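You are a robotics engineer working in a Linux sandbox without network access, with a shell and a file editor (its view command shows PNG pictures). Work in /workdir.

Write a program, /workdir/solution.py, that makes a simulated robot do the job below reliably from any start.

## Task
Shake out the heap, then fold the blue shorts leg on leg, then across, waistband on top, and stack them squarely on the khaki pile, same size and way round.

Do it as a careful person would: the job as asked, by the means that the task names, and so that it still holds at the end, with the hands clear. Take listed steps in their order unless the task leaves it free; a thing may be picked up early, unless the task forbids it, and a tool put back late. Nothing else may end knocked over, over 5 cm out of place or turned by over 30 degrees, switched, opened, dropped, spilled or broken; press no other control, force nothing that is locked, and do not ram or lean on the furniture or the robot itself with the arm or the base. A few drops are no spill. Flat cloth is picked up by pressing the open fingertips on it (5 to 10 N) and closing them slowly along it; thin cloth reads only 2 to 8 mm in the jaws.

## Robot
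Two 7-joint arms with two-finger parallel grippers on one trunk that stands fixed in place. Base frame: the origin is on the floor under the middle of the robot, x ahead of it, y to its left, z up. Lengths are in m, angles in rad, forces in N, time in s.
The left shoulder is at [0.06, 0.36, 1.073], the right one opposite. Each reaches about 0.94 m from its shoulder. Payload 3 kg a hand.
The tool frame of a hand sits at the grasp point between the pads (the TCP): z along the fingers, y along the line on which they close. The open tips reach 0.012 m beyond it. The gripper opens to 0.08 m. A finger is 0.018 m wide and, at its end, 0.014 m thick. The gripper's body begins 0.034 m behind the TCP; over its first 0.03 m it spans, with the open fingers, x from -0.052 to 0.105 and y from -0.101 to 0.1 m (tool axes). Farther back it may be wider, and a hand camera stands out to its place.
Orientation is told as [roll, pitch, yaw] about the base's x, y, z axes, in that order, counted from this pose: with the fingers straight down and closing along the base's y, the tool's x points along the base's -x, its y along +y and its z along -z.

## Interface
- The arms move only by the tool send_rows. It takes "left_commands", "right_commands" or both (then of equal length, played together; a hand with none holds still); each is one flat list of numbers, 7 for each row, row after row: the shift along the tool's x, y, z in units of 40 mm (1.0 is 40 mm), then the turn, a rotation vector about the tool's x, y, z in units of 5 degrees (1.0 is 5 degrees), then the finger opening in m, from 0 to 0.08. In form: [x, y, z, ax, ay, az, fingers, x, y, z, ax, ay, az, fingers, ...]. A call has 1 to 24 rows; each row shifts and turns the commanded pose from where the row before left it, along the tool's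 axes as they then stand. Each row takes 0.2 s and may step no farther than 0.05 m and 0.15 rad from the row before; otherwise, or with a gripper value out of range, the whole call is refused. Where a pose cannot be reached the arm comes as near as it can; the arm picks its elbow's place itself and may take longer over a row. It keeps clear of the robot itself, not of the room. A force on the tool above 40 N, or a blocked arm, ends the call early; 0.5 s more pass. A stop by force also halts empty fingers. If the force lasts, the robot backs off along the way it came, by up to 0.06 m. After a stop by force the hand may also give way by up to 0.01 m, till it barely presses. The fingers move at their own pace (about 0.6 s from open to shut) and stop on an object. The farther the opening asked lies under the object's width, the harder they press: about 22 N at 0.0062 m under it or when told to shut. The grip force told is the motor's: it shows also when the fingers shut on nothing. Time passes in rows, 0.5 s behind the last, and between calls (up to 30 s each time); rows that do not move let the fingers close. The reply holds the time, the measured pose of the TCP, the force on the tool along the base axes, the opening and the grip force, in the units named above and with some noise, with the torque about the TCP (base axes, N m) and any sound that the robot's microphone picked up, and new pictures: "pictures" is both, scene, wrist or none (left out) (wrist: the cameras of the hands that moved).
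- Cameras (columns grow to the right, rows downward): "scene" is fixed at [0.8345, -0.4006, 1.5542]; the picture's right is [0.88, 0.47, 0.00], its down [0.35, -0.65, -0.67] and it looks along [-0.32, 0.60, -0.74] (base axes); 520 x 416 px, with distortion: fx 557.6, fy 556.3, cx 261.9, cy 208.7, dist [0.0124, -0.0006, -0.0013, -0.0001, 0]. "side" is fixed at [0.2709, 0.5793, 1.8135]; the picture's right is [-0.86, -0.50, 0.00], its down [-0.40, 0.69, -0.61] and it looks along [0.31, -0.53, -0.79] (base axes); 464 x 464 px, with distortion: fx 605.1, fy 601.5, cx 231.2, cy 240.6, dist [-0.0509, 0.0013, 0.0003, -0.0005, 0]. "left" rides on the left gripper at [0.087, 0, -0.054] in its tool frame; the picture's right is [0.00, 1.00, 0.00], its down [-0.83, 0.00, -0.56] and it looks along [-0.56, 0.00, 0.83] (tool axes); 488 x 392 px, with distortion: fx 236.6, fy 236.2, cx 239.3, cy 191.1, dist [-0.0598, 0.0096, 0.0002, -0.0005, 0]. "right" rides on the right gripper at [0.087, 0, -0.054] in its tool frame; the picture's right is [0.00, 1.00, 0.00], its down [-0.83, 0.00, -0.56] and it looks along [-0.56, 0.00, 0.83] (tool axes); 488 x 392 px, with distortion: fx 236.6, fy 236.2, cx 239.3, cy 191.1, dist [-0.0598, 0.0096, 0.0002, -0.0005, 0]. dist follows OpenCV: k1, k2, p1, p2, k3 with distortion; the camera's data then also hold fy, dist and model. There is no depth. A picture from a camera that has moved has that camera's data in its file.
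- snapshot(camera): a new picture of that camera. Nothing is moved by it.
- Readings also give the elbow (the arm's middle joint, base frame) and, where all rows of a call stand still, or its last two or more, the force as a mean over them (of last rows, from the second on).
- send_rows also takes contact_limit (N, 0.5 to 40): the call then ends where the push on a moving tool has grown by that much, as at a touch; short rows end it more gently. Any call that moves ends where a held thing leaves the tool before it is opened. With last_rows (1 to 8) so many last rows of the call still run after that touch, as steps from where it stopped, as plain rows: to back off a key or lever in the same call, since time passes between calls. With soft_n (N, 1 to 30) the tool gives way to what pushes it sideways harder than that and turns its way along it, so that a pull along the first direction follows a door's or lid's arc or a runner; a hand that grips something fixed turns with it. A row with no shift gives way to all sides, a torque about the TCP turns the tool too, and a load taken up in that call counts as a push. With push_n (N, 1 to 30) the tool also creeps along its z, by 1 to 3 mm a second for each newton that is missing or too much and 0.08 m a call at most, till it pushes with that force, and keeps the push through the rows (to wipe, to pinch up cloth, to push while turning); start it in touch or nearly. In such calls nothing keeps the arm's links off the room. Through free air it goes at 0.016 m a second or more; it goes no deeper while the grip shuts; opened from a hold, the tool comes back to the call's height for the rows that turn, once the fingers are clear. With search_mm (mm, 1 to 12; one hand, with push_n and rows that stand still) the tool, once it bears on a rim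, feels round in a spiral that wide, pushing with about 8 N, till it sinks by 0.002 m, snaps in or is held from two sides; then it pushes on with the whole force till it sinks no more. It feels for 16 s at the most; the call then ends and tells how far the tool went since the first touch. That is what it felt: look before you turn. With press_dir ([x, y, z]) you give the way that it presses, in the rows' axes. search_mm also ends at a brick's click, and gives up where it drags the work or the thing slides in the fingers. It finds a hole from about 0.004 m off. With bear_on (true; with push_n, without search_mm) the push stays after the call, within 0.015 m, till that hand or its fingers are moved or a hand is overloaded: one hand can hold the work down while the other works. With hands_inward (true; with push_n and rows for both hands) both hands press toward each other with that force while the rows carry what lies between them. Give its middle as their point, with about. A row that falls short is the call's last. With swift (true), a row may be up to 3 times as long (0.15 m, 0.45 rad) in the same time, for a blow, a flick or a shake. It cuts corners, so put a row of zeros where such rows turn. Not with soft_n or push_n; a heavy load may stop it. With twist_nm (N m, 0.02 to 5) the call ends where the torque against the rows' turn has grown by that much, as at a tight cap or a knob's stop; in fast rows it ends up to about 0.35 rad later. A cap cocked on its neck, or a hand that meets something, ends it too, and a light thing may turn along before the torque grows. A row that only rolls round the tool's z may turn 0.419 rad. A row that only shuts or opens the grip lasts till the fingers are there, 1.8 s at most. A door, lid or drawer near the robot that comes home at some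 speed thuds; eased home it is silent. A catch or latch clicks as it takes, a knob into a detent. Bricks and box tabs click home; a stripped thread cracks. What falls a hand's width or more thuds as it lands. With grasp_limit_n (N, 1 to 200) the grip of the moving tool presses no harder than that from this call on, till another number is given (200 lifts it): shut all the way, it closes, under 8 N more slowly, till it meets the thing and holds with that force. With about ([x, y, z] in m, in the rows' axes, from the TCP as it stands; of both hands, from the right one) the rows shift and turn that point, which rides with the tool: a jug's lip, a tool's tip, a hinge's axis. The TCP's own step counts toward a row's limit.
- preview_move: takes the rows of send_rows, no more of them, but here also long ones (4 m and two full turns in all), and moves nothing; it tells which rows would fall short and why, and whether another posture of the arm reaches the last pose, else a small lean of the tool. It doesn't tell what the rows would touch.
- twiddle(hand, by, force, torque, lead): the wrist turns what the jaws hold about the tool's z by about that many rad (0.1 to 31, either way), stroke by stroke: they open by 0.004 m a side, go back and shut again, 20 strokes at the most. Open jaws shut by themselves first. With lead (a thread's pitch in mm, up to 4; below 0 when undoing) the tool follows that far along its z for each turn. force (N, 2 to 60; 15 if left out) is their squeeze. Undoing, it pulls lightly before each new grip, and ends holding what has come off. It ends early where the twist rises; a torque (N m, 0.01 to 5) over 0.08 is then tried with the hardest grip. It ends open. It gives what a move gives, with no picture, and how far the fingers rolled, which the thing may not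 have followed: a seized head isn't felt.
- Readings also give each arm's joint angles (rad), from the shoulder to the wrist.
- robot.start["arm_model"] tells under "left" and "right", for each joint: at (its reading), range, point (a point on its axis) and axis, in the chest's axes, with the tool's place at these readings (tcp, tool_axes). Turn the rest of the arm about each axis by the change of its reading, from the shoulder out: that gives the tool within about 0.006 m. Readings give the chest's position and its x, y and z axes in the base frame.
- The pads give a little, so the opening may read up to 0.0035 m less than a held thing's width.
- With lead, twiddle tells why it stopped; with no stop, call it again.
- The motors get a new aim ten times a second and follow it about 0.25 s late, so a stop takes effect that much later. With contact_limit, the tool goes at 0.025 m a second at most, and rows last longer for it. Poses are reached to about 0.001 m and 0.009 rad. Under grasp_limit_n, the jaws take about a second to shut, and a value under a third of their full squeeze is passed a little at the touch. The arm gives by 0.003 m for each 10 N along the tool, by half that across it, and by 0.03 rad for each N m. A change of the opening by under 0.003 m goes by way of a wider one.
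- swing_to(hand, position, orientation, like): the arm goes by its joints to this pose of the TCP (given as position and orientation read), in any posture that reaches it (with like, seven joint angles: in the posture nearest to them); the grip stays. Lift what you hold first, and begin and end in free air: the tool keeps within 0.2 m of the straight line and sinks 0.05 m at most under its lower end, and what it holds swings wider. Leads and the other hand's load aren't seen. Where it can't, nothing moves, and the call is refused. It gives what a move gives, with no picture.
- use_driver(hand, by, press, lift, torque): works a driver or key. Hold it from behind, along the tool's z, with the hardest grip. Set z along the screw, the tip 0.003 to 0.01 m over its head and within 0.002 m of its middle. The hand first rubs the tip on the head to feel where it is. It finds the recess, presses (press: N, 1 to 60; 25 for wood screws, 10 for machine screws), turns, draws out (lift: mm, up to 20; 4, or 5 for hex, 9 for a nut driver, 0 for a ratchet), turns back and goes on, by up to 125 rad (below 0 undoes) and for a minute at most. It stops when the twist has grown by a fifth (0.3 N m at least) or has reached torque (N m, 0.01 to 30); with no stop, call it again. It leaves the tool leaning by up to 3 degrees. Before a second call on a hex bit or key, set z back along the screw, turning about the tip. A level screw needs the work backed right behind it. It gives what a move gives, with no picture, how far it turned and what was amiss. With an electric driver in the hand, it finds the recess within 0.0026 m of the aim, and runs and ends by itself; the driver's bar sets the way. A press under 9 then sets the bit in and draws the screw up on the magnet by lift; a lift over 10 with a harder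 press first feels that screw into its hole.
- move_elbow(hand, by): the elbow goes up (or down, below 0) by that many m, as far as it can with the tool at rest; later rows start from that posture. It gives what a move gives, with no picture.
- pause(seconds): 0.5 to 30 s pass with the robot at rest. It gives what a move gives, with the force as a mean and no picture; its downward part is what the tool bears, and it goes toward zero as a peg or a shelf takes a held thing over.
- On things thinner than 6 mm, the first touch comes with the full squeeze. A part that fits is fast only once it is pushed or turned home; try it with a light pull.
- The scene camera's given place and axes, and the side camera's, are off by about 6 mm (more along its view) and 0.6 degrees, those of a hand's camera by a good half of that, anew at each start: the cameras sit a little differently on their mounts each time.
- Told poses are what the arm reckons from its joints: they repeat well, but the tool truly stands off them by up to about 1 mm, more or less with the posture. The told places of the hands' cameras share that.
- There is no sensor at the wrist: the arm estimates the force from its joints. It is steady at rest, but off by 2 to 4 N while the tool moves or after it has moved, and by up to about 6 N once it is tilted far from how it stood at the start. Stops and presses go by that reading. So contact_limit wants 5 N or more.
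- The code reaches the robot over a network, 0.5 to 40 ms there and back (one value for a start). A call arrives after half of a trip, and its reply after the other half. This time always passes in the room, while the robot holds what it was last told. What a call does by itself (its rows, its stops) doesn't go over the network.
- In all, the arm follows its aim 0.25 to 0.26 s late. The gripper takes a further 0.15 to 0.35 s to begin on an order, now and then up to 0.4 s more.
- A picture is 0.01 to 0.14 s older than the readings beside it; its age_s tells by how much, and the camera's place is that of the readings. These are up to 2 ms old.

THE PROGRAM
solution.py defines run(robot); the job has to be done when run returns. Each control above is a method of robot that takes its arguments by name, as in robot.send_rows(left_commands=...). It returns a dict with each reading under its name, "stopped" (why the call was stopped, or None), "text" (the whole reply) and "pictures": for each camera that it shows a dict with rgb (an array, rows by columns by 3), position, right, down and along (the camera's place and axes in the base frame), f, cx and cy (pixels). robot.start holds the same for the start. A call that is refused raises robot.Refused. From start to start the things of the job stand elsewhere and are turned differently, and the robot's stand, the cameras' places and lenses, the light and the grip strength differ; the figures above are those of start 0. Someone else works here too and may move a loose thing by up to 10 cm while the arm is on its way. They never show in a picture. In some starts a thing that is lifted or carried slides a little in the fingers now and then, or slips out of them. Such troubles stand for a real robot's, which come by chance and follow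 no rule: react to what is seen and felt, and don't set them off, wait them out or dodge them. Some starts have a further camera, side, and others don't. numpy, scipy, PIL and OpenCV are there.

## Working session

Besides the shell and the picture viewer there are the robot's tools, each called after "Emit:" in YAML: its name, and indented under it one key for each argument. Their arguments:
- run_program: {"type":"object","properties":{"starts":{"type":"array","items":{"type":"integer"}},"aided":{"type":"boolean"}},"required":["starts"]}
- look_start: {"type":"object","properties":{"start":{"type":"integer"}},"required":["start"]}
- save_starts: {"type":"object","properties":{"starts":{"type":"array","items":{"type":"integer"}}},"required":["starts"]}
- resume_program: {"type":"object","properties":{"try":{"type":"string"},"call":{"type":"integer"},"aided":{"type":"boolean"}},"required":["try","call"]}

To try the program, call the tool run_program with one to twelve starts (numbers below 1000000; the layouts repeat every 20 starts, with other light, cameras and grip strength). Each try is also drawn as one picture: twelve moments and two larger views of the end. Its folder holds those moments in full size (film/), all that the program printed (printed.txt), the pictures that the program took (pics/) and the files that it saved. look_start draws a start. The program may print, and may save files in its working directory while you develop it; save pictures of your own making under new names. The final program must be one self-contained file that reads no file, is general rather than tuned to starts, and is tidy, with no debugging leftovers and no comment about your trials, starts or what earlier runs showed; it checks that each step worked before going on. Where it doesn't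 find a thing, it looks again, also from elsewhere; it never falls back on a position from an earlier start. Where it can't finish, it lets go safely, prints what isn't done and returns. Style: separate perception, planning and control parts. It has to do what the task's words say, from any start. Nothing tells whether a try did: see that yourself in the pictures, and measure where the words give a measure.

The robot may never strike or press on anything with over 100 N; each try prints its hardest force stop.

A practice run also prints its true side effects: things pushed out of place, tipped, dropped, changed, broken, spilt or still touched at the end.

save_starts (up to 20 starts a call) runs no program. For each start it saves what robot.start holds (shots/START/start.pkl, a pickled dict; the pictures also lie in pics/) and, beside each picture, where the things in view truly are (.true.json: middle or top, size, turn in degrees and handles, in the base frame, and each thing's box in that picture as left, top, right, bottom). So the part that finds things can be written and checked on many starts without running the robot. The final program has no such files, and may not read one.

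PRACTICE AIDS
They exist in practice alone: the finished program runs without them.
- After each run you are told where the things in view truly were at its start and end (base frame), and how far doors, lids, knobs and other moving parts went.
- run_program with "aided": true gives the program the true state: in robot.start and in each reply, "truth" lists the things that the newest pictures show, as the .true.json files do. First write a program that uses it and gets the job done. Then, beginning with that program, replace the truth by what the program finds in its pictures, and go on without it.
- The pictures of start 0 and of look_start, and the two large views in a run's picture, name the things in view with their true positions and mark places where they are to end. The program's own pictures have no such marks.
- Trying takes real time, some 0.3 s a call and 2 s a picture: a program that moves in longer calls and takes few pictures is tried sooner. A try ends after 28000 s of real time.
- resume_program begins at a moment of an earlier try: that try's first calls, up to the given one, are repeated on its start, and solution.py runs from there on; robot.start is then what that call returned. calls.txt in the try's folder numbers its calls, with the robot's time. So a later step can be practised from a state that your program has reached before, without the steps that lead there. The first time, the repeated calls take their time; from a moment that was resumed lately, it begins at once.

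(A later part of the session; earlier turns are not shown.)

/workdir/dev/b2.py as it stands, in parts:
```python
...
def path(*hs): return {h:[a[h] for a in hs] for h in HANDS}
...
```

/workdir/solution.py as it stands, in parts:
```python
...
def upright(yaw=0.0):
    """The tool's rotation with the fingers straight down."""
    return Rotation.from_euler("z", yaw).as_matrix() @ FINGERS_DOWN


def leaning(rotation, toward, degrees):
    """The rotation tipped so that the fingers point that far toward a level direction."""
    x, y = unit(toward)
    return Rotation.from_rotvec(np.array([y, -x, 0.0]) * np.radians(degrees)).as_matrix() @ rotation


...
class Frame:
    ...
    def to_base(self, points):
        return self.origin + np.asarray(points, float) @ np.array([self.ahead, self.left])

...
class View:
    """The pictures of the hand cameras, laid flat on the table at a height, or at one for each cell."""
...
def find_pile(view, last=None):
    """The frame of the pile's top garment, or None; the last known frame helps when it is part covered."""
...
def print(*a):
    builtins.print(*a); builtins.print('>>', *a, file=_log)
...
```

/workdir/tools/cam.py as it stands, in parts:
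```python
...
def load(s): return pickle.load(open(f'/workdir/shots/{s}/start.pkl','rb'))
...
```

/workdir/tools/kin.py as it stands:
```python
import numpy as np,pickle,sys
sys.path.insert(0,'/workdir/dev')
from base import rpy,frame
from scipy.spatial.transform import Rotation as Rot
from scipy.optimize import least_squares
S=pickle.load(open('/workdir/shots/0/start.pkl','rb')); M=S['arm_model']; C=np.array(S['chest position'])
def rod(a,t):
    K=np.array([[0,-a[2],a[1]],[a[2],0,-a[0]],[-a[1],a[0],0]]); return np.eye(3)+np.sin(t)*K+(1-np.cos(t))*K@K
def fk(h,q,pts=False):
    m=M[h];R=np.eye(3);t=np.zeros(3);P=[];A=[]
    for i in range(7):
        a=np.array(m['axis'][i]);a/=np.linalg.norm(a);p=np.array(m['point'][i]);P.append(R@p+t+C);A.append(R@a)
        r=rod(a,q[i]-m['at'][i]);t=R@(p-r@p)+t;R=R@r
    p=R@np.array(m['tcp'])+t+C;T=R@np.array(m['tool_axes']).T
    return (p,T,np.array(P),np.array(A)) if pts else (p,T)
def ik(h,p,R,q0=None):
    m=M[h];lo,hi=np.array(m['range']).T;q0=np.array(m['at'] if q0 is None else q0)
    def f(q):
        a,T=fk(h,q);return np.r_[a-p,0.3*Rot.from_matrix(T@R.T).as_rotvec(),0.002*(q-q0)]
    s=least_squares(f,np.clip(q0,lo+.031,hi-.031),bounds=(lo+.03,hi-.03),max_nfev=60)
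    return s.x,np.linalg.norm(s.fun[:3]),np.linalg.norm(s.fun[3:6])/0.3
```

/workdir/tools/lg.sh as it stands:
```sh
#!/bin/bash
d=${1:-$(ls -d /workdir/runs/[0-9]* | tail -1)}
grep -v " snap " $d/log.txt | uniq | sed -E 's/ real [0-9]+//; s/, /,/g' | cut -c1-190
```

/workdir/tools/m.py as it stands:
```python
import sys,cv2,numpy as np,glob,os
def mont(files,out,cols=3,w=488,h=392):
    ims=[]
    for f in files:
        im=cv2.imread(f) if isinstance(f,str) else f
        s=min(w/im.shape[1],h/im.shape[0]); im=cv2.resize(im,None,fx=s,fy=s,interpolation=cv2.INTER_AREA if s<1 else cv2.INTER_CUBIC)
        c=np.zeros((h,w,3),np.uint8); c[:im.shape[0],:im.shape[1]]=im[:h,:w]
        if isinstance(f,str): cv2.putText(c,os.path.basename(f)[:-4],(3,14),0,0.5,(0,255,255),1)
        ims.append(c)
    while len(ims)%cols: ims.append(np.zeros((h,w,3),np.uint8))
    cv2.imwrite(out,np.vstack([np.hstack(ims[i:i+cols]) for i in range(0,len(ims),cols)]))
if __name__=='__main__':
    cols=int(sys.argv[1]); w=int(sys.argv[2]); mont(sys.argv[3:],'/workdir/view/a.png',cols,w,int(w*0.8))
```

```bash
cd /workdir; for s in 23 25 27 20; do echo ==== $s; cat runs/017_start$s/printed.txt | head -30; done; tools/lg.sh runs/017_start25 | sed -n '/STEP fold_legs/,$p' | grep -v "^   T" | head -120
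```

```text
==== 23
The waistband does not lie free; shaking out again.
The shorts do not lie flat in the middle of the table yet.
The shorts do not lie flat in the middle of the table yet.
fold_across: the left arm fell short of its path
The legs do not lie on each other.
The shorts do not lie flat in the middle of the table yet.
The waistband does not lie free; shaking out again.
Not done: the shorts do not lie neatly folded on the khaki pile.
==== 25
turn_over: stopped in row 7 (left hand): the held thing left the tool; the commanded pose is now the measured one
fold_across: stopped in row 5 (left hand): the arm was blocked (arm near the other arm); the commanded pose is now the measured one
The legs do not lie on each other.
The shorts do not lie flat in the middle of the table yet.
The waistband does not lie free; shaking out again.
shake_out: the left hand holds no cloth
Not done: the shorts do not lie neatly folded on the khaki pile.
==== 27
fold_legs: the left arm fell short of its path
The shorts do not lie flat in the middle of the table yet.
The waistband does not lie free; shaking out again.
The waistband does not lie free; shaking out again.
Not done: the shorts do not lie neatly folded on the khaki pile.
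==== 20
fold_legs: the right hand holds no cloth
recover: the right arm fell short of its path
fold_legs: the right hand holds no cloth
recover: the left arm fell short of its path
fold_legs: the right hand holds no cloth
recover: the left arm fell short of its path
The shorts do not lie flat in the middle of the table yet.
The shorts do not lie flat in the middle of the table yet.
fold_legs: stopped in row 7 (left hand): the held thing left the tool; the commanded pose is now the measured one
The shorts do not lie flat in the middle of the table yet.
The waistband does not lie free; shaking out again.
fold_legs: the left arm fell short of its path
Not done: the shorts do not lie neatly folded on the khaki pile.
STEP fold_legs after call 47
#48 send 7r t 140.5 L[0.4399,0.3301,1.1695] g0.08 F[0.3,0.1,0.2] R[0.4425,-0.0216,1.1706] g0.08 F[-0.1,0.0,-1.1]
   q [0.892,-0.618,-0.641,2.255,-0.304,1.543,0.4] [-0.251,-0.148,0.885,1.895,0.195,1.461,0.586]
KEEP 7 foldlegs after call 50
#51 send 9r t 144.2 L[0.6595,0.3382,0.9801] g0.08 F[-0.3,0.7,-0.9] R[0.3702,0.1981,0.9804] g0.08 F[0.9,0.7,-0.7]
   q [0.866,0.38,-0.89,1.977,0.363,0.944,-0.204] [0.188,0.618,1.031,1.785,-0.599,1.093,-0.768]
#52 send 9r t 146.6 L[0.7007,0.3378,0.7675] g0.0378 F[-0.4,0.9,-0.3] R[0.3413,0.3795,0.7672] g0.0398 F[1.1,1.2,2.3]
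   q [0.597,0.873,-0.595,1.784,0.716,0.709,-0.379] [0.764,1.379,0.883,0.981,-1.08,1.063,-2.356]
#53 send 8r t 148.7 L[0.7019,0.3229,0.7656] g0.0031 F[-1.4,2.8,6.7] R[0.3521,0.3691,0.7664] g0.0031 F[-1.4,2.1,6.6]
   q [0.609,0.88,-0.586,1.775,0.712,0.707,-0.351] [0.721,1.358,0.878,1.04,-1.084,1.035,-2.353]
#54 send 16r t 153.2 L[0.7033,-0.0404,0.7784] g0.0031 F[-3.3,-1.8,-0.1] R[0.3477,-0.1374,0.7828] g0.0031 F[4.8,0.9,1.7]
   q [0.798,1.253,-0.401,0.859,0.194,1.227,0.572] [-0.881,0.784,1.068,2.71,-2.327,0.468,-0.119]
#55 send 4r t 158.3 L[0.7057,-0.076,0.8793] g0.08 F[0.1,-0.4,-0.3] R[0.3186,-0.1671,0.8845] g0.08 F[1.6,0.1,-0.9]
   q [0.752,1.08,-0.281,0.883,0.175,1.262,0.569] [1.388,0.079,-0.846,2.534,-2.876,-0.403,1.077]
STEP fold_across after call 55
#56 send 9r t 160.5 L[0.6386,0.0234,0.9515] g0.08 F[-0.9,0.7,-0.5] R[0.3376,-0.1445,0.9284] g0.08 F[-0.5,0.6,1.0]
   q [0.834,0.553,-0.354,1.621,0.155,1.07,0.457] [1.918,0.148,-1.342,2.403,-2.873,-0.571,1.496]
#57 send 7r t 162.6 L[0.4403,0.3305,1.1697] g0.08 F[-0.9,1.5,0.2] R[0.3372,-0.1441,0.9284] g0.08 F[0.2,0.3,0.1]
   q [0.679,-0.545,-0.487,2.26,-0.204,1.51,0.293] [1.915,0.15,-1.34,2.403,-2.871,-0.571,1.494]
#58 send 9r t 163.6 L[0.4406,0.3307,1.17] g0.08 F[-0.1,1.3,-1.0] R[0.3384,-0.1441,0.9298] g0.08 F[-0.5,0.3,0.3]
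   q [0.677,-0.543,-0.485,2.258,-0.206,1.515,0.293] [1.962,0.147,-1.384,2.405,-2.876,-0.565,1.517]
#59 send 3r t 165.4 L[0.4407,0.332,1.1704] g0.08 F[-0.7,0.7,-0.8] R[0.3382,-0.1442,0.9298] g0.08 F[-0.2,0.1,0.1]
   q [0.675,-0.543,-0.489,2.257,-0.208,1.515,0.29] [1.96,0.148,-1.382,2.405,-2.876,-0.565,1.517]
#60 send 9r t 166.4 L[0.4408,0.332,1.1704] g0.08 F[-0.2,1.0,-0.4] R[0.3394,-0.1425,0.9315] g0.08 F[0.2,-0.4,-0.4]
   q [0.675,-0.543,-0.489,2.257,-0.208,1.515,0.29] [1.958,0.15,-1.382,2.4,-2.868,-0.572,1.524]
#61 swin 0r t 168.2 L[0.4401,0.33,1.1699] g0.08 F[0.0,0.3,0.6] R[0.3393,-0.1427,0.9315] g0.08 F[0.3,-0.2,-0.2]
   q [0.04,-0.469,0.026,2.265,0.026,1.487,0.059] [1.958,0.15,-1.382,2.4,-2.868,-0.572,1.524]
#62 swin 0r t 172.9 L[0.4402,0.3303,1.1701] g0.08 F[-0.1,1.0,0.7] R[0.4398,-0.0205,1.1704] g0.08 F[2.4,1.7,-0.9]
   q [0.04,-0.469,0.024,2.265,0.024,1.487,0.061] [0.71,-0.099,-0.012,1.909,0.086,1.436,0.681]
KEEP 8 foldacross after call 64
#65 send 7r t 175.2 L[0.4884,0.1407,0.9993] g0.08 F[-0.1,1.2,-0.2] R[0.4924,-0.1346,0.9993] g0.08 F[0.8,-0.5,0.0]
   q [0.463,-0.138,-0.035,2.457,0.288,0.747,-1.333] [0.667,-0.098,-0.204,2.388,0.068,0.826,-1.175]
#66 send 6r t 177.1 L[0.52,0.1008,0.7692] g0.076 F[0.2,0.8,2.2] R[0.5215,-0.0937,0.7687] g0.076 F[0.8,0.1,1.0]
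   q [0.415,0.517,0.115,2.3,0.567,0.248,-1.59] [0.637,0.529,-0.091,2.258,0.344,0.337,-1.354]
#67 send 8r t 186.3 L[0.5242,0.1004,0.7689] g0.0086 F[1.3,-0.4,8.9] R[0.5196,-0.0933,0.768] g0.0078 F[2.7,1.3,9.3]
   q [0.421,0.524,0.106,2.288,0.555,0.253,-1.576] [0.634,0.527,-0.084,2.265,0.346,0.325,-1.347]
#68 send 7r t 188.2 L[0.54,0.1274,1.0375] g0.007 F[-0.1,0.2,-2.8] R[0.5448,-0.0665,1.0385] g0.007 F[0.6,1.0,-1.8]
   q [0.433,-0.103,-0.003,2.354,0.199,0.661,-1.285] [0.656,-0.012,-0.127,2.243,0.152,0.677,-1.194]
#69 send 9r t 191.5 L[0.6366,0.4397,1.0457] g0.0066 F[-1.1,2.1,-3.0] R[0.6379,0.2472,1.0457] g0.007 F[2.8,0.0,0.5]
   q [1.012,-0.044,-1.059,2.353,1.281,0.148,-2.899] [1.164,0.735,-0.485,1.431,-0.761,0.25,-0.124]
#70 send 13r t 194.8 L[0.361,0.4348,0.8129] g0.0066 F[0.4,0.7,-1.3] R[0.3608,0.2416,0.8004] g0.007 F[-0.3,0.7,0.7]
   q [1.07,0.124,-1.119,2.873,1.735,0.258,-3.314] [1.361,0.717,-0.305,1.943,-0.668,0.11,0.175]
#71 send 5r t 199.8 L[0.3445,0.4325,0.8773] g0.08 F[-0.7,-0.6,0.0] R[0.3426,0.2406,0.8681] g0.0796 F[1.1,-0.8,1.4]
   q [-1.086,-0.606,1.096,3.026,1.274,0.658,-2.744] [1.121,0.534,0.012,1.955,-0.435,0.417,-0.119]
    | stopped in row 5 (left hand): the arm was blocked (arm near the other arm); the commanded pose is now the measured one
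>> fold_across: stopped in row 5 (left hand): the arm was blocked (arm near the other arm); the commanded pose is now the measured one
STEP fold_across after call 71
#72 send 7r t 201.8 L[0.4392,0.3334,1.1696] g0.08 F[-0.3,0.8,0.0] R[0.4391,-0.0176,1.1678] g0.0796 F[1.3,0.6,-0.7]
   q [-1.33,-1.047,0.909,2.208,0.675,1.806,-0.644] [0.883,-0.096,-0.176,1.911,0.077,1.431,0.702]
KEEP 9 foldacross after call 74
>> The legs do not lie on each other.
STEP fold_legs after call 74
#75 send 3r t 204.1 L[0.4399,0.3333,1.1696] g0.08 F[-0.1,0.2,0.3] R[0.4403,-0.0189,1.1686] g0.0796 F[-0.4,1.1,-0.4]
   q [-1.33,-1.035,0.909,2.206,0.675,1.81,-0.651] [0.883,-0.093,-0.176,1.904,0.073,1.44,0.698]
KEEP 10 foldlegs after call 77
>> The shorts do not lie flat in the middle of the table yet.
>> The waistband does not lie free; shaking out again.
STEP shake_out after call 77
#78 send 3r t 205.6 L[0.4399,0.3333,1.1696] g0.08 F[-0.1,0.5,0.5] R[0.4403,-0.0188,1.1686] g0.0796 F[-0.4,0.8,-0.2]
   q [-1.33,-1.035,0.909,2.206,0.675,1.81,-0.651] [0.883,-0.093,-0.176,1.904,0.073,1.44,0.698]
KEEP 11 shakeout after call 80
#81 send 11r t 209.1 L[0.6009,0.4527,0.9504] g0.08 F[-0.3,1.1,-0.7] R[0.42,-0.2496,1.0993] g0.0796 F[0.8,1.1,0.5]
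   q [-1.314,0.403,1.18,2.182,-0.492,0.859,-2.414] [0.675,-0.59,-0.335,2.534,-0.199,1.176,0.475]
#82 send 4r t 210.4 L[0.6009,0.4522,0.8106] g0.0601 F[0.4,0.3,-0.3] R[0.4201,-0.2496,1.0993] g0.0796 F[1.1,1.1,0.8]
   q [-1.012,0.658,0.805,2.164,-0.808,0.648,-2.213] [0.675,-0.588,-0.333,2.534,-0.199,1.178,0.475]
#83 send 8r t 218.6 L[0.602,0.4521,0.7982] g0.0082 F[0.2,1.4,6.2] R[0.42,-0.2495,1.0993] g0.0796 F[0.6,0.8,0.9]
   q [-0.988,0.684,0.773,2.154,-0.833,0.625,-2.197] [0.675,-0.588,-0.333,2.534,-0.199,1.178,0.475]
#84 send 11r t 219.9 L[0.5835,0.4528,0.9715] g0.0 F[-0.6,0.0,0.7] R[0.4197,-0.2497,1.0989] g0.0796 F[0.1,0.9,0.5]
   q [-1.468,0.281,1.312,2.248,-0.354,0.833,-2.512] [0.675,-0.586,-0.333,2.534,-0.199,1.178,0.475]
    | stopped in row 4 (left hand): the held thing left the tool; the commanded pose is now the measured one
>> shake_out: the left hand holds no cloth
#85 send 4r t 221.9 L[0.584,0.4522,1.0731] g0.08 F[-1.6,0.5,-1.7] R[0.4203,-0.2499,1.0991] g0.0796 F[2.1,-0.1,0.5]
   q [-1.934,0.241,1.824,2.124,-0.265,1.079,-2.56] [0.675,-0.588,-0.335,2.534,-0.199,1.178,0.475]
#86 send 11r t 224.6 L[0.4208,0.519,1.1015] g0.08 F[0.6,0.1,0.0] R[0.4204,-0.2498,1.1002] g0.0796 F[1.7,-0.2,0.7]
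   q [-2.512,0.815,2.281,2.45,-0.609,1.344,0.115] [0.675,-0.588,-0.333,2.532,-0.199,1.18,0.475]
>> Not done: the shorts do not lie neatly folded on the khaki pile.
```

```bash
cd /workdir; cat > /tmp/k1.py <<'E'
import sys; sys.path[:0]=['/workdir/tools','/workdir']
from kin import *
import solution as s
for h in ('left','right'): print(h,M[h]['range']); p,T,P,A=fk(h,M[h]['at'],True); print(np.round(P,3),np.round(p,3))
for x,y,z,ln in [(0.361,0.435,0.813,15),(0.345,0.435,0.877,8),(0.345,0.435,0.877,0),(0.36,0.435,0.877,0),(0.36,0.435,0.877,-10),(0.38,0.435,0.813,15),(0.34,0.40,0.813,15),(0.34,0.40,0.813,5)]:
    R=s.leaning(s.leaning(s.upright(-np.pi/2),-s.Y_AXIS,8),s.X_AXIS,ln)
    q,e,er=ik('left',np.array([x,y,z]),R,[1.07,0.124,-1.119,2.873,1.735,0.258,-3.314]); print(x,y,z,ln,q.round(2),round(e,4))
E
python /tmp/k1.py 2>&1 | tail -40; for s in 20 23 25 27 ; do echo == $s; tools/lg.sh runs/017_start$s | grep -A3 -E "send 16r|send 13r" | grep -v "^   T" | cut -c1-170; done
```

```text
left [[-2.86234, 2.86234], [-1.72788, 1.72788], [-2.86234, 2.86234], [0.10472, 3.03687], [-2.86234, 2.86234], [-0.57596, 3.12414], [-3.64774, 2.07694]]
[[ 0.06   0.36   1.073]
 [ 0.06   0.36   1.073]
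 [-0.041  0.375  1.372]
 [ 0.034  0.352  1.398]
 [ 0.397  0.253  1.286]
 [ 0.397  0.253  1.286]
 [ 0.482  0.231  1.179]] [0.482 0.231 1.079]
right [[-2.86234, 2.86234], [-1.72788, 1.72788], [-2.86234, 2.86234], [0.10472, 3.03687], [-2.86234, 2.86234], [-0.57596, 3.12414], [-3.64774, 2.07694]]
[[ 0.06  -0.36   1.073]
 [ 0.06  -0.36   1.073]
 [-0.002 -0.368  1.383]
 [ 0.077 -0.351  1.399]
 [ 0.449 -0.276  1.298]
 [ 0.449 -0.276  1.298]
 [ 0.536 -0.259  1.191]] [ 0.536 -0.259  1.091]
0.361 0.435 0.813 15 [ 1.07  0.12 -1.12  2.87  1.74  0.26 -3.34] 0.0
0.345 0.435 0.877 8 [ 1.87  0.77 -1.91  2.99  1.34  0.91 -2.81] 0.0001
0.345 0.435 0.877 0 [ 1.79  0.79 -1.86  2.92  1.18  0.99 -2.7 ] 0.0001
0.36 0.435 0.877 0 [ 1.75  0.75 -1.82  2.88  1.16  0.97 -2.68] 0.0001
0.36 0.435 0.877 -10 [ 0.22 -0.24 -0.54  2.87 -0.07  0.69 -1.8 ] 0.0001
0.38 0.435 0.813 15 [ 1.05  0.18 -1.1   2.83  1.7   0.31 -3.27] 0.0
0.34 0.4 0.813 15 [ 1.14  0.04 -1.08  2.91  1.94  0.17 -3.44] 0.0
0.34 0.4 0.813 5 [ 0.97 -0.03 -0.95  3.01  1.06  0.13 -2.61] 0.0003
== 20
#15 send 13r t 47.0 L[0.484,0.1071,1.5187] g0.0038 F[0.4,-1.3,-5.4] R[0.4212,-0.2489,1.1008] g0.0797 F[0.8,0.8,0.5]
   q [0.384,-0.496,0.099,1.808,0.115,0.878,-1.098] [-0.035,-0.572,0.293,2.524,0.173,1.183,0.148]
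#16 send 10r t 50.4 L[0.5011,0.395,1.1282] g0.0038 F[0.3,1.4,-2.1] R[0.4208,-0.0952,1.0517] g0.0797 F[0.6,-1.4,0.8]
--
#122 send 13r t 328.7 L[0.419,0.5204,1.0986] g0.0797 F[0.5,1.3,-1.1] R[0.4812,0.164,1.5213] g0.0041 F[2.8,-0.1,-0.3]
   q [-0.12,-0.518,-0.271,2.498,-0.143,1.148,-0.297] [0.56,0.086,0.363,1.204,-0.051,0.901,-0.648]
#123 send 10r t 331.2 L[0.4199,0.3654,1.0483] g0.0797 F[0.8,-1.0,-0.3] R[0.4987,-0.126,1.1301] g0.0041 F[0.2,0.3,0.6]
--
#162 send 16r t 438.6 L[0.7255,-0.0365,0.8086] g0.0035 F[-2.3,-0.4,-3.1] R[0.3789,-0.1352,0.8247] g0.0035 F[4.5,1.6,2.1]
   q [0.653,1.431,-0.283,0.4,0.086,1.468,0.627] [-0.998,0.714,1.189,2.693,-2.061,0.375,-0.449]
>> fold_legs: the left arm fell short of its path
== 23
#41 send 13r t 93.4 L[0.4196,0.5209,1.0993] g0.0798 F[0.7,0.1,0.6] R[0.4794,0.1662,1.5184] g0.0083 F[-1.7,-1.3,-3.4]
   q [-0.279,-0.501,-0.127,2.492,-0.065,1.145,-0.363] [0.105,0.113,0.88,1.215,-0.154,0.899,-0.604]
#42 send 10r t 96.0 L[0.4196,0.3652,1.0491] g0.0798 F[-0.5,1.1,-0.5] R[0.4984,-0.1243,1.1293] g0.0078 F[-1.5,-0.5,-0.7]
--
#103 send 16r t 272.1 L[0.7012,-0.0459,0.7784] g0.0039 F[-0.6,1.2,0.3] R[0.3557,-0.1369,0.7871] g0.0031 F[-0.5,0.6,0.2]
   q [0.744,1.25,-0.278,0.826,0.063,1.244,0.63] [1.946,0.538,-1.009,2.693,2.306,0.435,-3.571]
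#104 send 4r t 276.2 L[0.7022,-0.0832,0.8789] g0.0801 F[-1.8,-0.6,0.1] R[0.3266,-0.1664,0.8875] g0.0798 F[-1.6,-0.4,-0.8]
--
#113 send 13r t 303.3 L[0.3753,0.4782,0.8142] g0.0068 F[-1.3,-1.1,0.3] R[0.3826,0.2832,0.8038] g0.0083 F[-0.6,-0.3,-1.3]
   q [0.562,0.119,-0.763,2.817,1.571,0.257,-3.278] [2.021,1.236,-0.986,1.682,1.314,0.48,-1.189]
#114 send 5r t 306.9 L[0.3573,0.4778,0.8614] g0.0798 F[-2.0,0.2,-1.6] R[0.3622,0.282,0.873] g0.0798 F[-0.6,0.2,-0.4]
== 25
#54 send 16r t 153.2 L[0.7033,-0.0404,0.7784] g0.0031 F[-3.3,-1.8,-0.1] R[0.3477,-0.1374,0.7828] g0.0031 F[4.8,0.9,1.7]
   q [0.798,1.253,-0.401,0.859,0.194,1.227,0.572] [-0.881,0.784,1.068,2.71,-2.327,0.468,-0.119]
#55 send 4r t 158.3 L[0.7057,-0.076,0.8793] g0.08 F[0.1,-0.4,-0.3] R[0.3186,-0.1671,0.8845] g0.08 F[1.6,0.1,-0.9]
--
#70 send 13r t 194.8 L[0.361,0.4348,0.8129] g0.0066 F[0.4,0.7,-1.3] R[0.3608,0.2416,0.8004] g0.007 F[-0.3,0.7,0.7]
   q [1.07,0.124,-1.119,2.873,1.735,0.258,-3.314] [1.361,0.717,-0.305,1.943,-0.668,0.11,0.175]
#71 send 5r t 199.8 L[0.3445,0.4325,0.8773] g0.08 F[-0.7,-0.6,0.0] R[0.3426,0.2406,0.8681] g0.0796 F[1.1,-0.8,1.4]
== 27
#29 send 13r t 93.3 L[0.4828,0.1041,1.5205] g0.0054 F[-3.1,-0.5,0.6] R[0.4199,-0.2487,1.1013] g0.0799 F[0.2,3.2,-0.6]
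   q [0.216,-0.506,0.213,1.798,0.222,0.892,-1.159] [-0.569,-0.766,0.731,2.505,0.497,1.299,-0.136]
#30 send 10r t 95.8 L[0.5,0.3941,1.131] g0.0051 F[-0.9,-1.4,-0.5] R[0.4207,-0.0939,1.0503] g0.0799 F[-0.5,2.0,0.8]
--
#55 send 16r t 163.9 L[0.7048,-0.0438,0.7798] g0.0027 F[-1.7,-0.7,0.7] R[0.3681,-0.1637,0.7839] g0.0037 F[2.4,3.1,0.9]
   q [0.789,1.3,-0.422,0.763,0.225,1.292,0.637] [-1.152,1.021,1.107,2.735,-2.232,0.59,-0.569]
#56 send 4r t 165.4 L[0.7053,-0.0571,0.784] g0.0347 F[-1.4,1.0,1.5] R[0.3498,-0.1851,0.7924] g0.0347 F[0.3,4.3,-0.1]
```

```bash
cd /workdir; python - <<'E'
import pickle,glob,numpy as np,sys
import solution as s
for d in sorted(glob.glob('runs/017_start2*')):
    f=sorted(glob.glob(d+'/k*.pkl'))[0]; k=pickle.load(open(f,'rb'))
    p=s.find_pile(s.View([k['pics']['left']],s.PILE_TOP))
    K=k['khaki']
    print(d,p.origin.round(3),round(np.degrees(p.heading),1), p.to_base([[-0.139,-0.158],[0.139,-0.158]]).round(3).tolist(), K and (K['centre'],K.get('turn_deg'),))
print(K)
E
```

```text
runs/017_start20 [0.51  0.577] -7.8 [[0.351, 0.44], [0.627, 0.402]] None
runs/017_start21 [0.514 0.531] -1.7 [[0.371, 0.378], [0.649, 0.369]] ([0.524, 0.546, 0.774], None)
runs/017_start22 [0.498 0.6  ] -0.4 [[0.358, 0.443], [0.636, 0.442]] ([0.507, 0.595, 0.774], None)
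runs/017_start23 [0.52  0.586] 2.3 [[0.387, 0.423], [0.665, 0.434]] None
runs/017_start24 [0.502 0.544] 2.2 [[0.369, 0.381], [0.647, 0.391]] ([0.507, 0.549, 0.774], None)
runs/017_start25 [0.51  0.539] 0.9 [[0.373, 0.378], [0.651, 0.383]] None
runs/017_start26 [0.537 0.554] 11.0 [[0.431, 0.373], [0.704, 0.426]] ([0.545, 0.564, 0.774], None)
runs/017_start27 [0.528 0.545] 4.1 [[0.401, 0.377], [0.678, 0.397]] None
runs/017_start28 [0.488 0.558] 1.1 [[0.352, 0.397], [0.63, 0.403]] None
runs/017_start29 [0.507 0.543] -6.3 [[0.351, 0.401], [0.628, 0.37]] ([0.509, 0.556, 0.774], None)
{'name': 'folded khaki shorts', 'centre': [0.509, 0.556, 0.774], 'size': [0.317, 0.278, 0.016], 'yaw': -97.0, 'tilt': 0, 'foot_top_z': [0.766, 0.782]}
```

```bash
cd /workdir; python tools/kv.py 5 380 '017_start2*/k*_foldlegs.pkl' '017_start2*/k*_foldacross.pkl'; ls runs/017_start2*/k*_fold*.pkl | wc -l
```

```text
22
```

View /workdir/view/a.png

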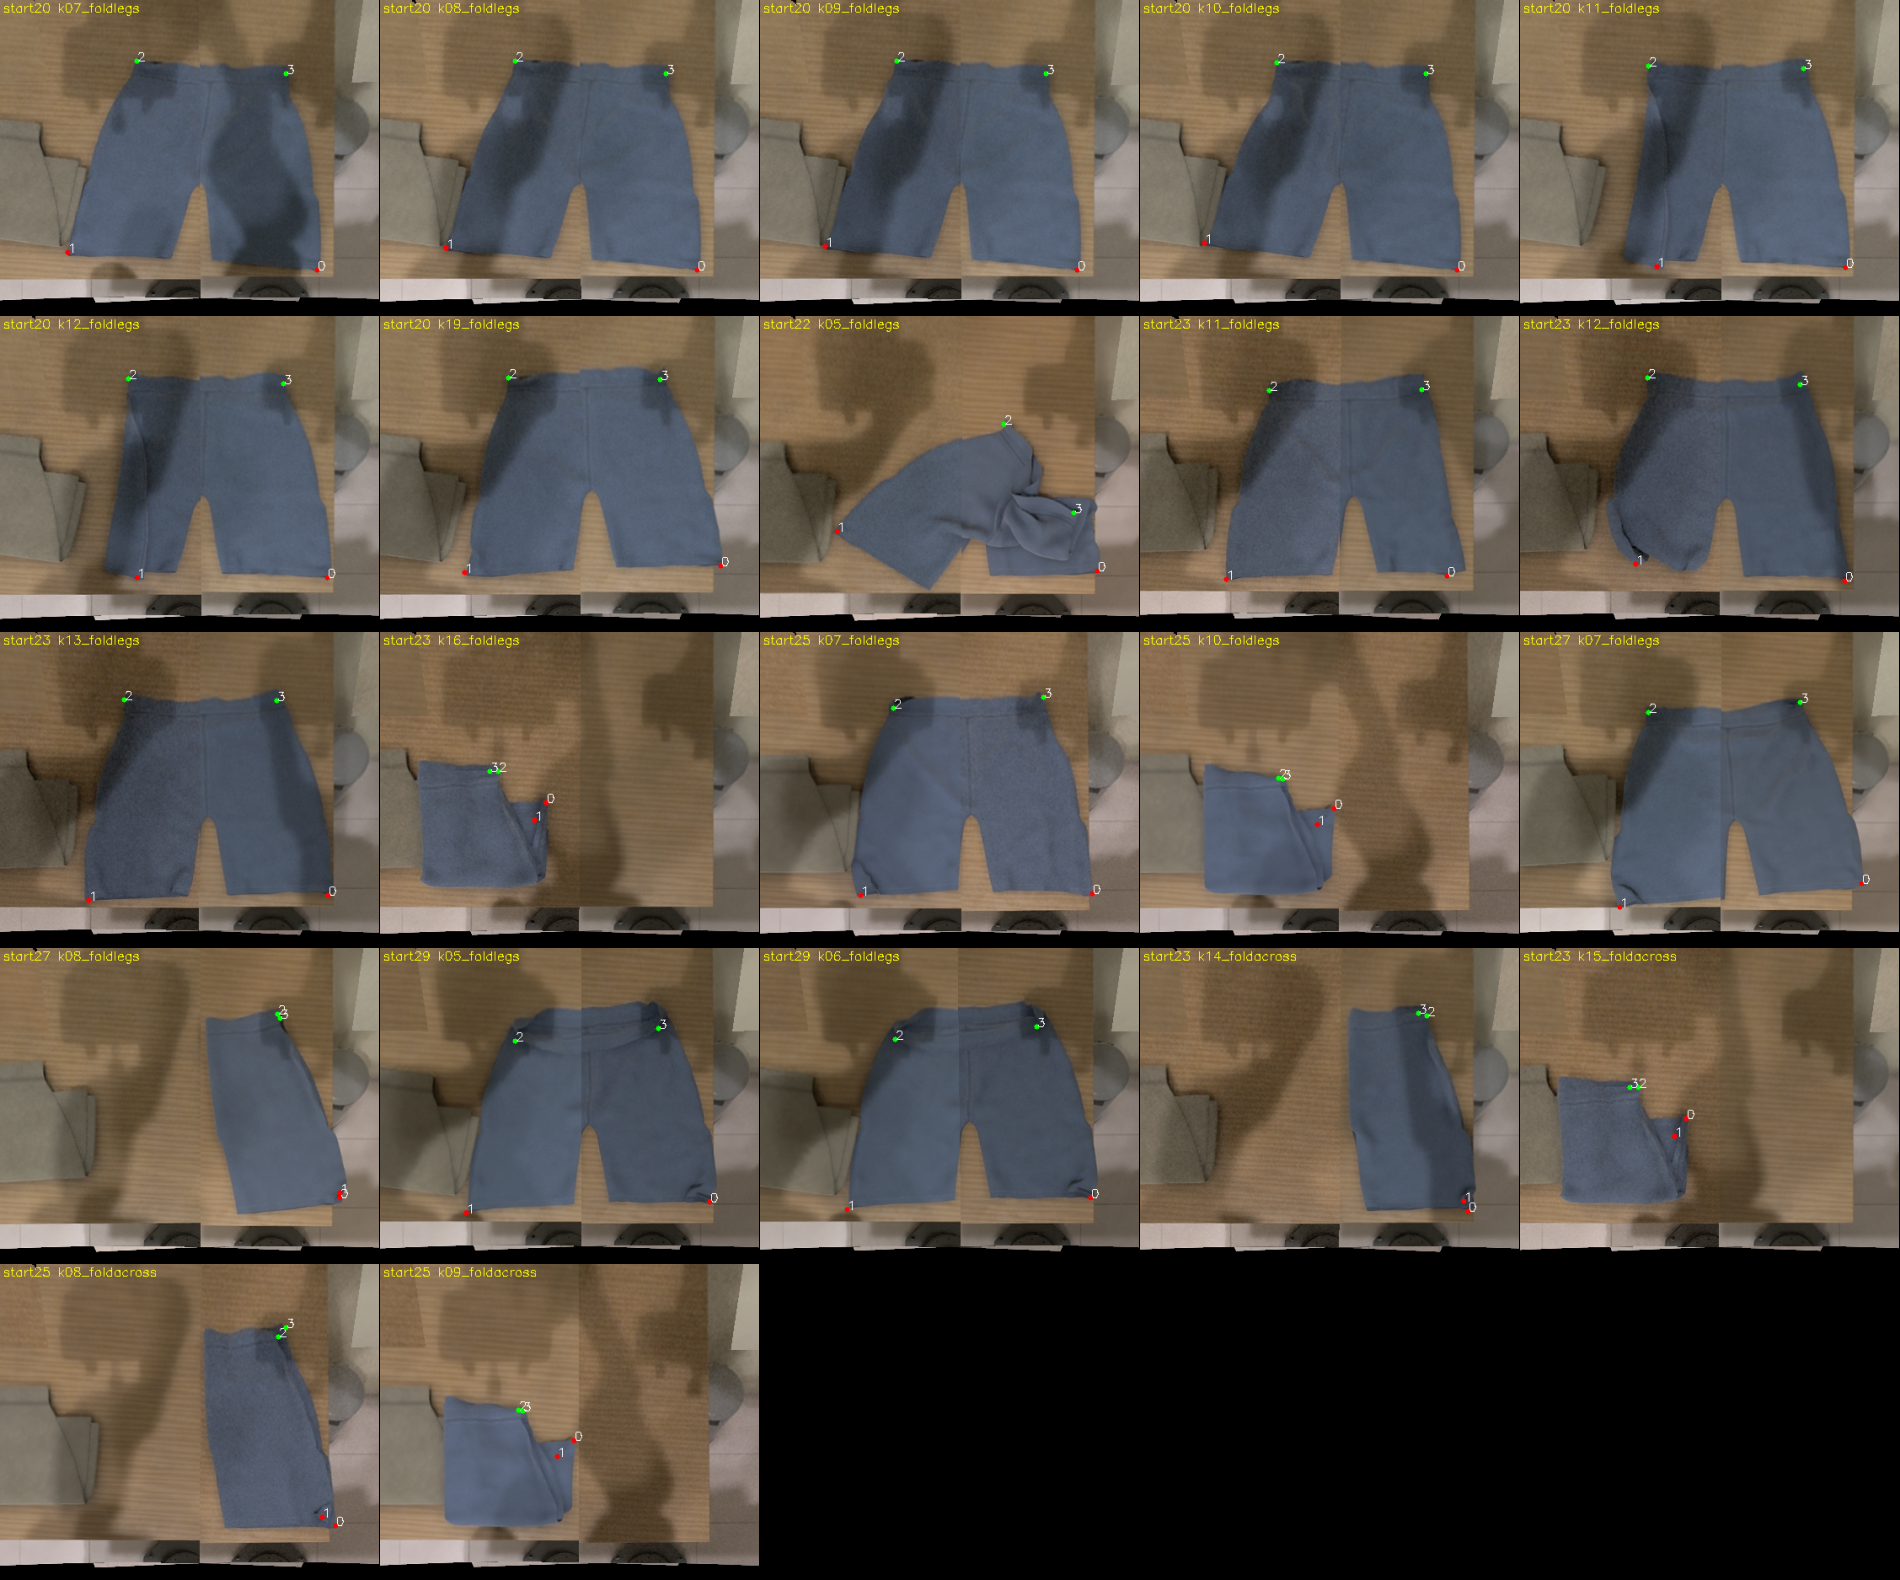

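```bash
cd /workdir; for s in 29 22; do echo == $s; tools/lg.sh runs/017_start$s | sed -n '/STEP turn_over/,/STEP shake_out/p' | grep -v "^   q" | head -48; done
```

```text
== 29
STEP turn_over after call 23
#24 send 7r t 65.8 L[0.4398,0.3299,1.1684] g0.0798 F[0.9,1.7,-0.9] R[0.4387,-0.0205,1.1691] g0.08 F[0.3,1.6,1.9]
   T [[0.792,-0.119,0.755],[0.771,0.476,0.752],[0.337,0.338,0.765],[0.352,-0.032,0.766]] neck [0.339,0.15,0.752] open 0.76 top 0.785
KEEP 4 turnover after call 26
#27 send 9r t 69.4 L[0.365,0.3096,0.7655] g0.0497 F[-1.5,2.5,5.6] R[0.375,-0.0102,0.7663] g0.05 F[-0.9,-0.4,1.0]
   T [[0.792,-0.119,0.755],[0.771,0.476,0.752],[0.335,0.338,0.759],[0.353,-0.031,0.766]] neck [0.339,0.15,0.752] open 0.76 top 0.785
#28 send 8r t 76.5 L[0.3659,0.3101,0.7658] g0.0027 F[-0.2,3.6,5.8] R[0.3747,-0.0098,0.7649] g0.0039 F[2.0,0.0,4.1]
   T [[0.785,-0.12,0.753],[0.774,0.469,0.752],[0.342,0.331,0.761],[0.36,-0.023,0.769]] neck [0.331,0.15,0.752] open 0.76 top 0.785
#29 send 2r t 78.7 L[0.3648,0.3101,0.8846] g0.0027 F[-0.1,-0.8,-1.7] R[0.3749,-0.0097,0.8834] g0.0039 F[1.9,1.2,-0.4]
   T [[0.752,-0.125,0.754],[0.75,0.448,0.754],[0.339,0.325,0.875],[0.361,-0.023,0.887]] neck [0.315,0.142,0.839] open 0.72 top 0.896
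#30 send 5r t 81.2 L[0.4202,0.2869,1.2708] g0.0027 F[1.0,1.7,-1.0] R[0.4203,-0.0163,1.2708] g0.0039 F[1.7,2.1,-0.6]
   T [[0.378,-0.103,0.823],[0.478,0.327,0.806],[0.394,0.303,1.264],[0.406,-0.029,1.275]] neck [0.36,0.127,1.21] open 0.15 top 1.284
#31 send 1r t 82.9 L[0.4197,0.3035,1.2702] g0.0027 F[-0.4,-1.6,-0.3] R[0.4201,-0.0334,1.2706] g0.0039 F[1.1,5.2,-1.0]
    | stopped in row 1 (right hand): the force on the tool changed by as much as was asked; the commanded pose now lies on the row's line,as far along as the tool got
   T [[0.425,-0.129,0.822],[0.466,0.394,0.81],[0.394,0.318,1.264],[0.406,-0.046,1.275]] neck [0.377,0.127,1.236] open 0.14 top 1.284
#32 send 5r t 85.9 L[0.4196,0.3055,1.2709] g0.0027 F[1.6,1.4,-2.7] R[0.4208,-0.0258,1.2702] g0.0039 F[-0.7,2.6,0.0]
   T [[0.468,-0.112,0.82],[0.526,0.391,0.819],[0.394,0.321,1.263],[0.407,-0.039,1.274]] neck [0.38,0.132,1.221] open 0.2 top 1.283
#33 send 19r t 91.2 L[0.7602,0.3061,0.7772] g0.0027 F[-0.6,-0.2,-0.8] R[0.7609,-0.0259,0.7753] g0.0039 F[0.0,0.1,2.8]
   T [[0.348,-0.152,0.767],[0.321,0.426,0.761],[0.74,0.315,0.773],[0.748,-0.039,0.776]] neck [0.74,0.136,0.801] open 0.88 top 0.802
#34 send 4r t 93.9 L[0.7783,0.3065,0.8754] g0.0796 F[-1.3,2.4,2.3] R[0.7786,-0.0262,0.8754] g0.0796 F[1.9,-1.4,0.3]
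   T [[0.348,-0.152,0.767],[0.321,0.426,0.761],[0.729,0.31,0.791],[0.758,-0.031,0.795]] neck [0.694,0.132,0.758] open 0.91 top 0.797
STEP fold_legs after call 34
#35 send 7r t 97.2 L[0.4419,0.331,1.1693] g0.0796 F[-0.9,1.0,0.1] R[0.4406,-0.0219,1.17] g0.0796 F[2.5,0.2,3.2]
   T [[0.348,-0.152,0.767],[0.321,0.426,0.761],[0.729,0.31,0.791],[0.759,-0.03,0.795]] neck [0.694,0.132,0.758] open 0.91 top 0.797
KEEP 5 foldlegs after call 37
>> The shorts do not lie flat in the middle of the table yet.
#38 send 10r t 100.9 L[0.753,0.2861,0.7675] g0.0497 F[0.0,1.6,3.1] R[0.7919,-0.022,0.7692] g0.0498 F[-1.4,2.0,6.7]
   T [[0.348,-0.152,0.767],[0.321,0.426,0.761],[0.718,0.308,0.774],[0.759,-0.028,0.754]] neck [0.695,0.131,0.758] open 0.91 top 0.784
#39 send 8r t 104.0 L[0.7533,0.2857,0.7667] g0.0084 F[1.1,0.9,2.1] R[0.7928,-0.0206,0.769] g0.007 F[0.7,1.8,1.9]
    | stopped in row 7 (left hand): the held thing left the tool; the commanded pose is now the measured one
   T [[0.359,-0.154,0.767],[0.329,0.424,0.761],[0.725,0.311,0.773],[0.78,-0.024,0.755]] neck [0.714,0.134,0.758] open 0.9 top 0.783
>> fold_legs: stopped in row 7 (left hand): the held thing left the tool; the commanded pose is now the measured one
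#40 send 5r t 106.6 L[0.752,0.2858,0.8669] g0.0795 F[-0.7,1.4,-0.5] R[0.7926,-0.0209,0.868] g0.0799 F[0.7,-0.3,1.3]
   T [[0.359,-0.154,0.767],[0.329,0.424,0.761],[0.733,0.311,0.788],[0.764,-0.025,0.769]] neck [0.702,0.133,0.757] open 0.89 top 0.788
STEP fold_legs after call 40
#41 send 7r t 109.8 L[0.4379,0.3307,1.1708] g0.0795 F[-0.9,1.7,-0.9] R[0.44,-0.0215,1.1691] g0.0799 F[0.8,1.9,1.8]
KEEP 6 foldlegs after call 43
>> The shorts do not lie flat in the middle of the table yet.
>> The waistband does not lie free; shaking out again.
STEP shake_out after call 43
== 22
STEP turn_over after call 23
#24 send 7r t 61.5 L[0.4426,0.3301,1.1689] g0.0796 F[0.8,-0.5,0.4] R[0.4432,-0.0205,1.1684] g0.0801 F[-1.2,-1.5,-0.7]
KEEP 4 turnover after call 26
#27 send 9r t 64.3 L[0.3882,0.2589,0.7664] g0.0497 F[0.9,-0.8,0.8] R[0.4635,-0.0753,0.7655] g0.0499 F[-0.5,-1.0,2.3]
   T [[0.739,-0.098,0.752],[0.788,0.469,0.766],[0.359,0.273,0.754],[0.445,-0.098,0.76]] neck [0.397,0.081,0.752] open 0.69 top 0.793
#28 send 8r t 73.0 L[0.3891,0.2589,0.765] g0.0094 F[1.1,-1.4,6.2] R[0.4632,-0.0745,0.7652] g0.007 F[0.8,-1.3,6.0]
   T [[0.739,-0.098,0.751],[0.782,0.468,0.771],[0.381,0.278,0.751],[0.451,-0.09,0.762]] neck [0.392,0.081,0.752] open 0.69 top 0.792
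#29 send 2r t 75.3 L[0.3892,0.2585,0.8833] g0.0091 F[2.1,-1.7,-1.5] R[0.462,-0.0752,0.883] g0.0036 F[0.6,0.0,-1.3]
   T [[0.737,-0.096,0.751],[0.749,0.451,0.765],[0.382,0.276,0.867],[0.452,-0.091,0.883]] neck [0.391,0.081,0.857] open 0.63 top 0.895
#30 send 5r t 77.0 L[0.4212,0.2867,1.2701] g0.0091 F[1.0,0.2,-2.1] R[0.4182,-0.0189,1.2689] g0.0036 F[-0.4,-1.3,-0.7]
   T [[0.356,-0.095,0.819],[0.448,0.403,0.816],[0.418,0.305,1.254],[0.406,-0.032,1.27]] neck [0.382,0.129,1.194] open 0.16 top 1.281
#31 send 1r t 78.3 L[0.4212,0.3069,1.2705] g0.0091 F[1.0,-1.5,-1.8] R[0.4175,-0.0387,1.2698] g0.0036 F[-0.7,0.7,-1.7]
   T [[0.419,-0.113,0.815],[0.459,0.408,0.815],[0.418,0.324,1.253],[0.405,-0.052,1.27]] neck [0.386,0.131,1.247] open 0.13 top 1.282
#32 send 5r t 81.2 L[0.4209,0.3086,1.2712] g0.0091 F[0.8,-0.6,-2.1] R[0.4178,-0.0295,1.2698] g0.0036 F[-0.2,-0.5,-1.7]
   T [[0.484,-0.095,0.817],[0.518,0.374,0.818],[0.417,0.326,1.254],[0.405,-0.043,1.271]] neck [0.382,0.136,1.231] open 0.16 top 1.282
#33 send 19r t 86.7 L[0.7586,0.3096,0.7748] g0.0091 F[0.0,-0.9,0.6] R[0.7558,-0.0279,0.7751] g0.0036 F[-0.8,-0.4,4.1]
   T [[0.347,-0.168,0.764],[0.331,0.436,0.76],[0.759,0.327,0.758],[0.744,-0.04,0.773]] neck [0.722,0.138,0.787] open 0.89 top 0.788
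#34 send 4r t 88.8 L[0.7768,0.3096,0.8736] g0.0796 F[1.6,-0.4,-1.1] R[0.7748,-0.0286,0.8738] g0.0796 F[-0.7,-0.7,0.1]
   T [[0.347,-0.168,0.764],[0.335,0.436,0.76],[0.781,0.315,0.778],[0.727,-0.04,0.869]] neck [0.727,0.137,0.812] open 0.88 top 0.879
STEP fold_legs after call 34
#35 send 7r t 90.9 L[0.4406,0.3297,1.1708] g0.0796 F[-0.3,0.3,1.5] R[0.4365,-0.0203,1.1707] g0.0796 F[-0.4,-1.7,0.5]
   T [[0.346,-0.169,0.763],[0.44,0.448,0.761],[0.695,0.052,0.776],[0.484,-0.114,0.779]] neck [0.542,0.031,0.801] open 0.59 top 0.812
   T [[0.346,-0.169,0.763],[0.44,0.448,0.761],[0.695,0.052,0.776],[0.484,-0.114,0.779]] neck [0.542,0.031,0.802] open 0.59 top 0.812
KEEP 5 foldlegs after call 37
>> The shorts do not lie flat in the middle of the table yet.
>> The waistband does not lie free; shaking out again.
STEP shake_out after call 37
```

```bash
cd /workdir; cat > /tmp/k1.py <<'E'
import sys; sys.path[:0]=['/workdir/tools','/workdir']
from kin import *
import solution as s
for x,y in [(0.365,0.31),(0.34,0.31),(0.32,0.31),(0.31,0.36),(0.33,0.40),(0.30,0.31)]:
  for z in (0.765,0.835,0.885):
    R=s.upright(-np.pi/2)
    q,e,er=ik('left',np.array([x,y,z]),R,[0,0,0,2.7,0,0.4,-1.5]); print(x,y,z,q.round(2),round(e,4),round(er,3))
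E
python /tmp/k1.py; grep -h -A1 -E "L\[0\.3[0-4][0-9]*, 0\.[23][0-9]*, 0\.7" runs/017*/log.txt | cut -c1-150 | head -30; grep -h -A1 -E "send 19r" runs/017*/log.txt | grep " q" | head -5
```

```text
0.365 0.31 0.765 [ 0.16  0.25  0.01  2.94  0.03 -0.05 -1.44] 0.0 0.0
0.365 0.31 0.835 [ 0.09 -0.1   0.08  3.    0.03  0.24 -1.43] 0.0 0.0
0.365 0.31 0.885 [ 0.06 -0.33  0.13  3.01  0.09  0.47 -1.47] 0.0002 0.0
0.34 0.31 0.765 [ 0.2   0.23 -0.09  3.01 -0.21 -0.1  -1.24] 0.0001 0.0
0.34 0.31 0.835 [-0.81 -0.33  1.28  3.01  0.96  0.39 -2.03] 0.0002 0.0
0.34 0.31 0.885 [-0.65 -0.7   1.12  3.01  0.99  0.77 -2.05] 0.0003 0.001
0.32 0.31 0.765 [ 0.38  0.25 -0.4   3.01 -0.8  -0.14 -0.79] 0.0001 0.0
0.32 0.31 0.835 [-0.87 -0.84  1.54  3.01  1.42  0.85 -2.26] 0.0008 0.001
0.32 0.31 0.885 [-0.82 -1.49  1.46  3.01  1.45  1.51 -2.26] 0.0018 0.004
0.31 0.36 0.765 [-0.37  0.26  0.01  2.88 -1.68  0.   -0.25] 0.0003 0.001
0.31 0.36 0.835 [ 1.05 -1.17 -1.63  3.01 -1.55  1.17 -0.67] 0.0102 0.019
0.31 0.36 0.885 [ 1.02 -1.7  -1.5   3.01 -1.5   1.72 -0.68] 0.0105 0.026
0.33 0.4 0.765 [-0.27  0.24  0.29  3.01  0.62 -0.12 -2.18] 0.0001 0.0
0.33 0.4 0.835 [ 0.89 -0.52 -1.43  3.01 -1.21  0.56 -0.93] 0.0003 0.0
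0.33 0.4 0.885 [ 0.8  -1.04 -1.32  3.01 -1.25  1.08 -0.92] 0.0006 0.001
0.3 0.31 0.765 [ 0.64  0.31 -0.69  3.01 -1.09 -0.22 -0.52] 0.0002 0.001
0.3 0.31 0.835 [-0.85 -1.19  1.64  3.01  1.56  1.2  -2.26] 0.0138 0.026
0.3 0.31 0.885 [-0.82 -1.7   1.5   3.01  1.49  1.73 -2.26] 0.0137 0.034
   q [0.023, 0.838, -0.15, 1.719, 0.382, 0.36, -1.977] [-0.267, 1.124, 0.763, 1.478, -1.175, 0.747, -0.613]
   q [0.944, 1.25, -1.035, 1.653, 1.426, 0.82, -2.211] [-0.028, 1.189, 0.709, 1.274, -1.079, 0.808, -0.585]
   q [0.017, 0.815, 0.054, 1.756, -0.188, 0.316, -1.346] [0.358, 1.021, 0.129, 1.33, -0.389, 0.592, -0.86]
   q [-0.068, 0.826, -0.054, 1.738, 0.211, 0.328, -1.862] [0.037, 0.958, 0.347, 1.517, -0.698, 0.536, -0.787]
   q [0.38, 0.848, -0.3, 1.735, 0.496, 0.365, -1.806] [0.206, 1.061, 0.344, 1.295, -0.66, 0.661, -0.733]
```

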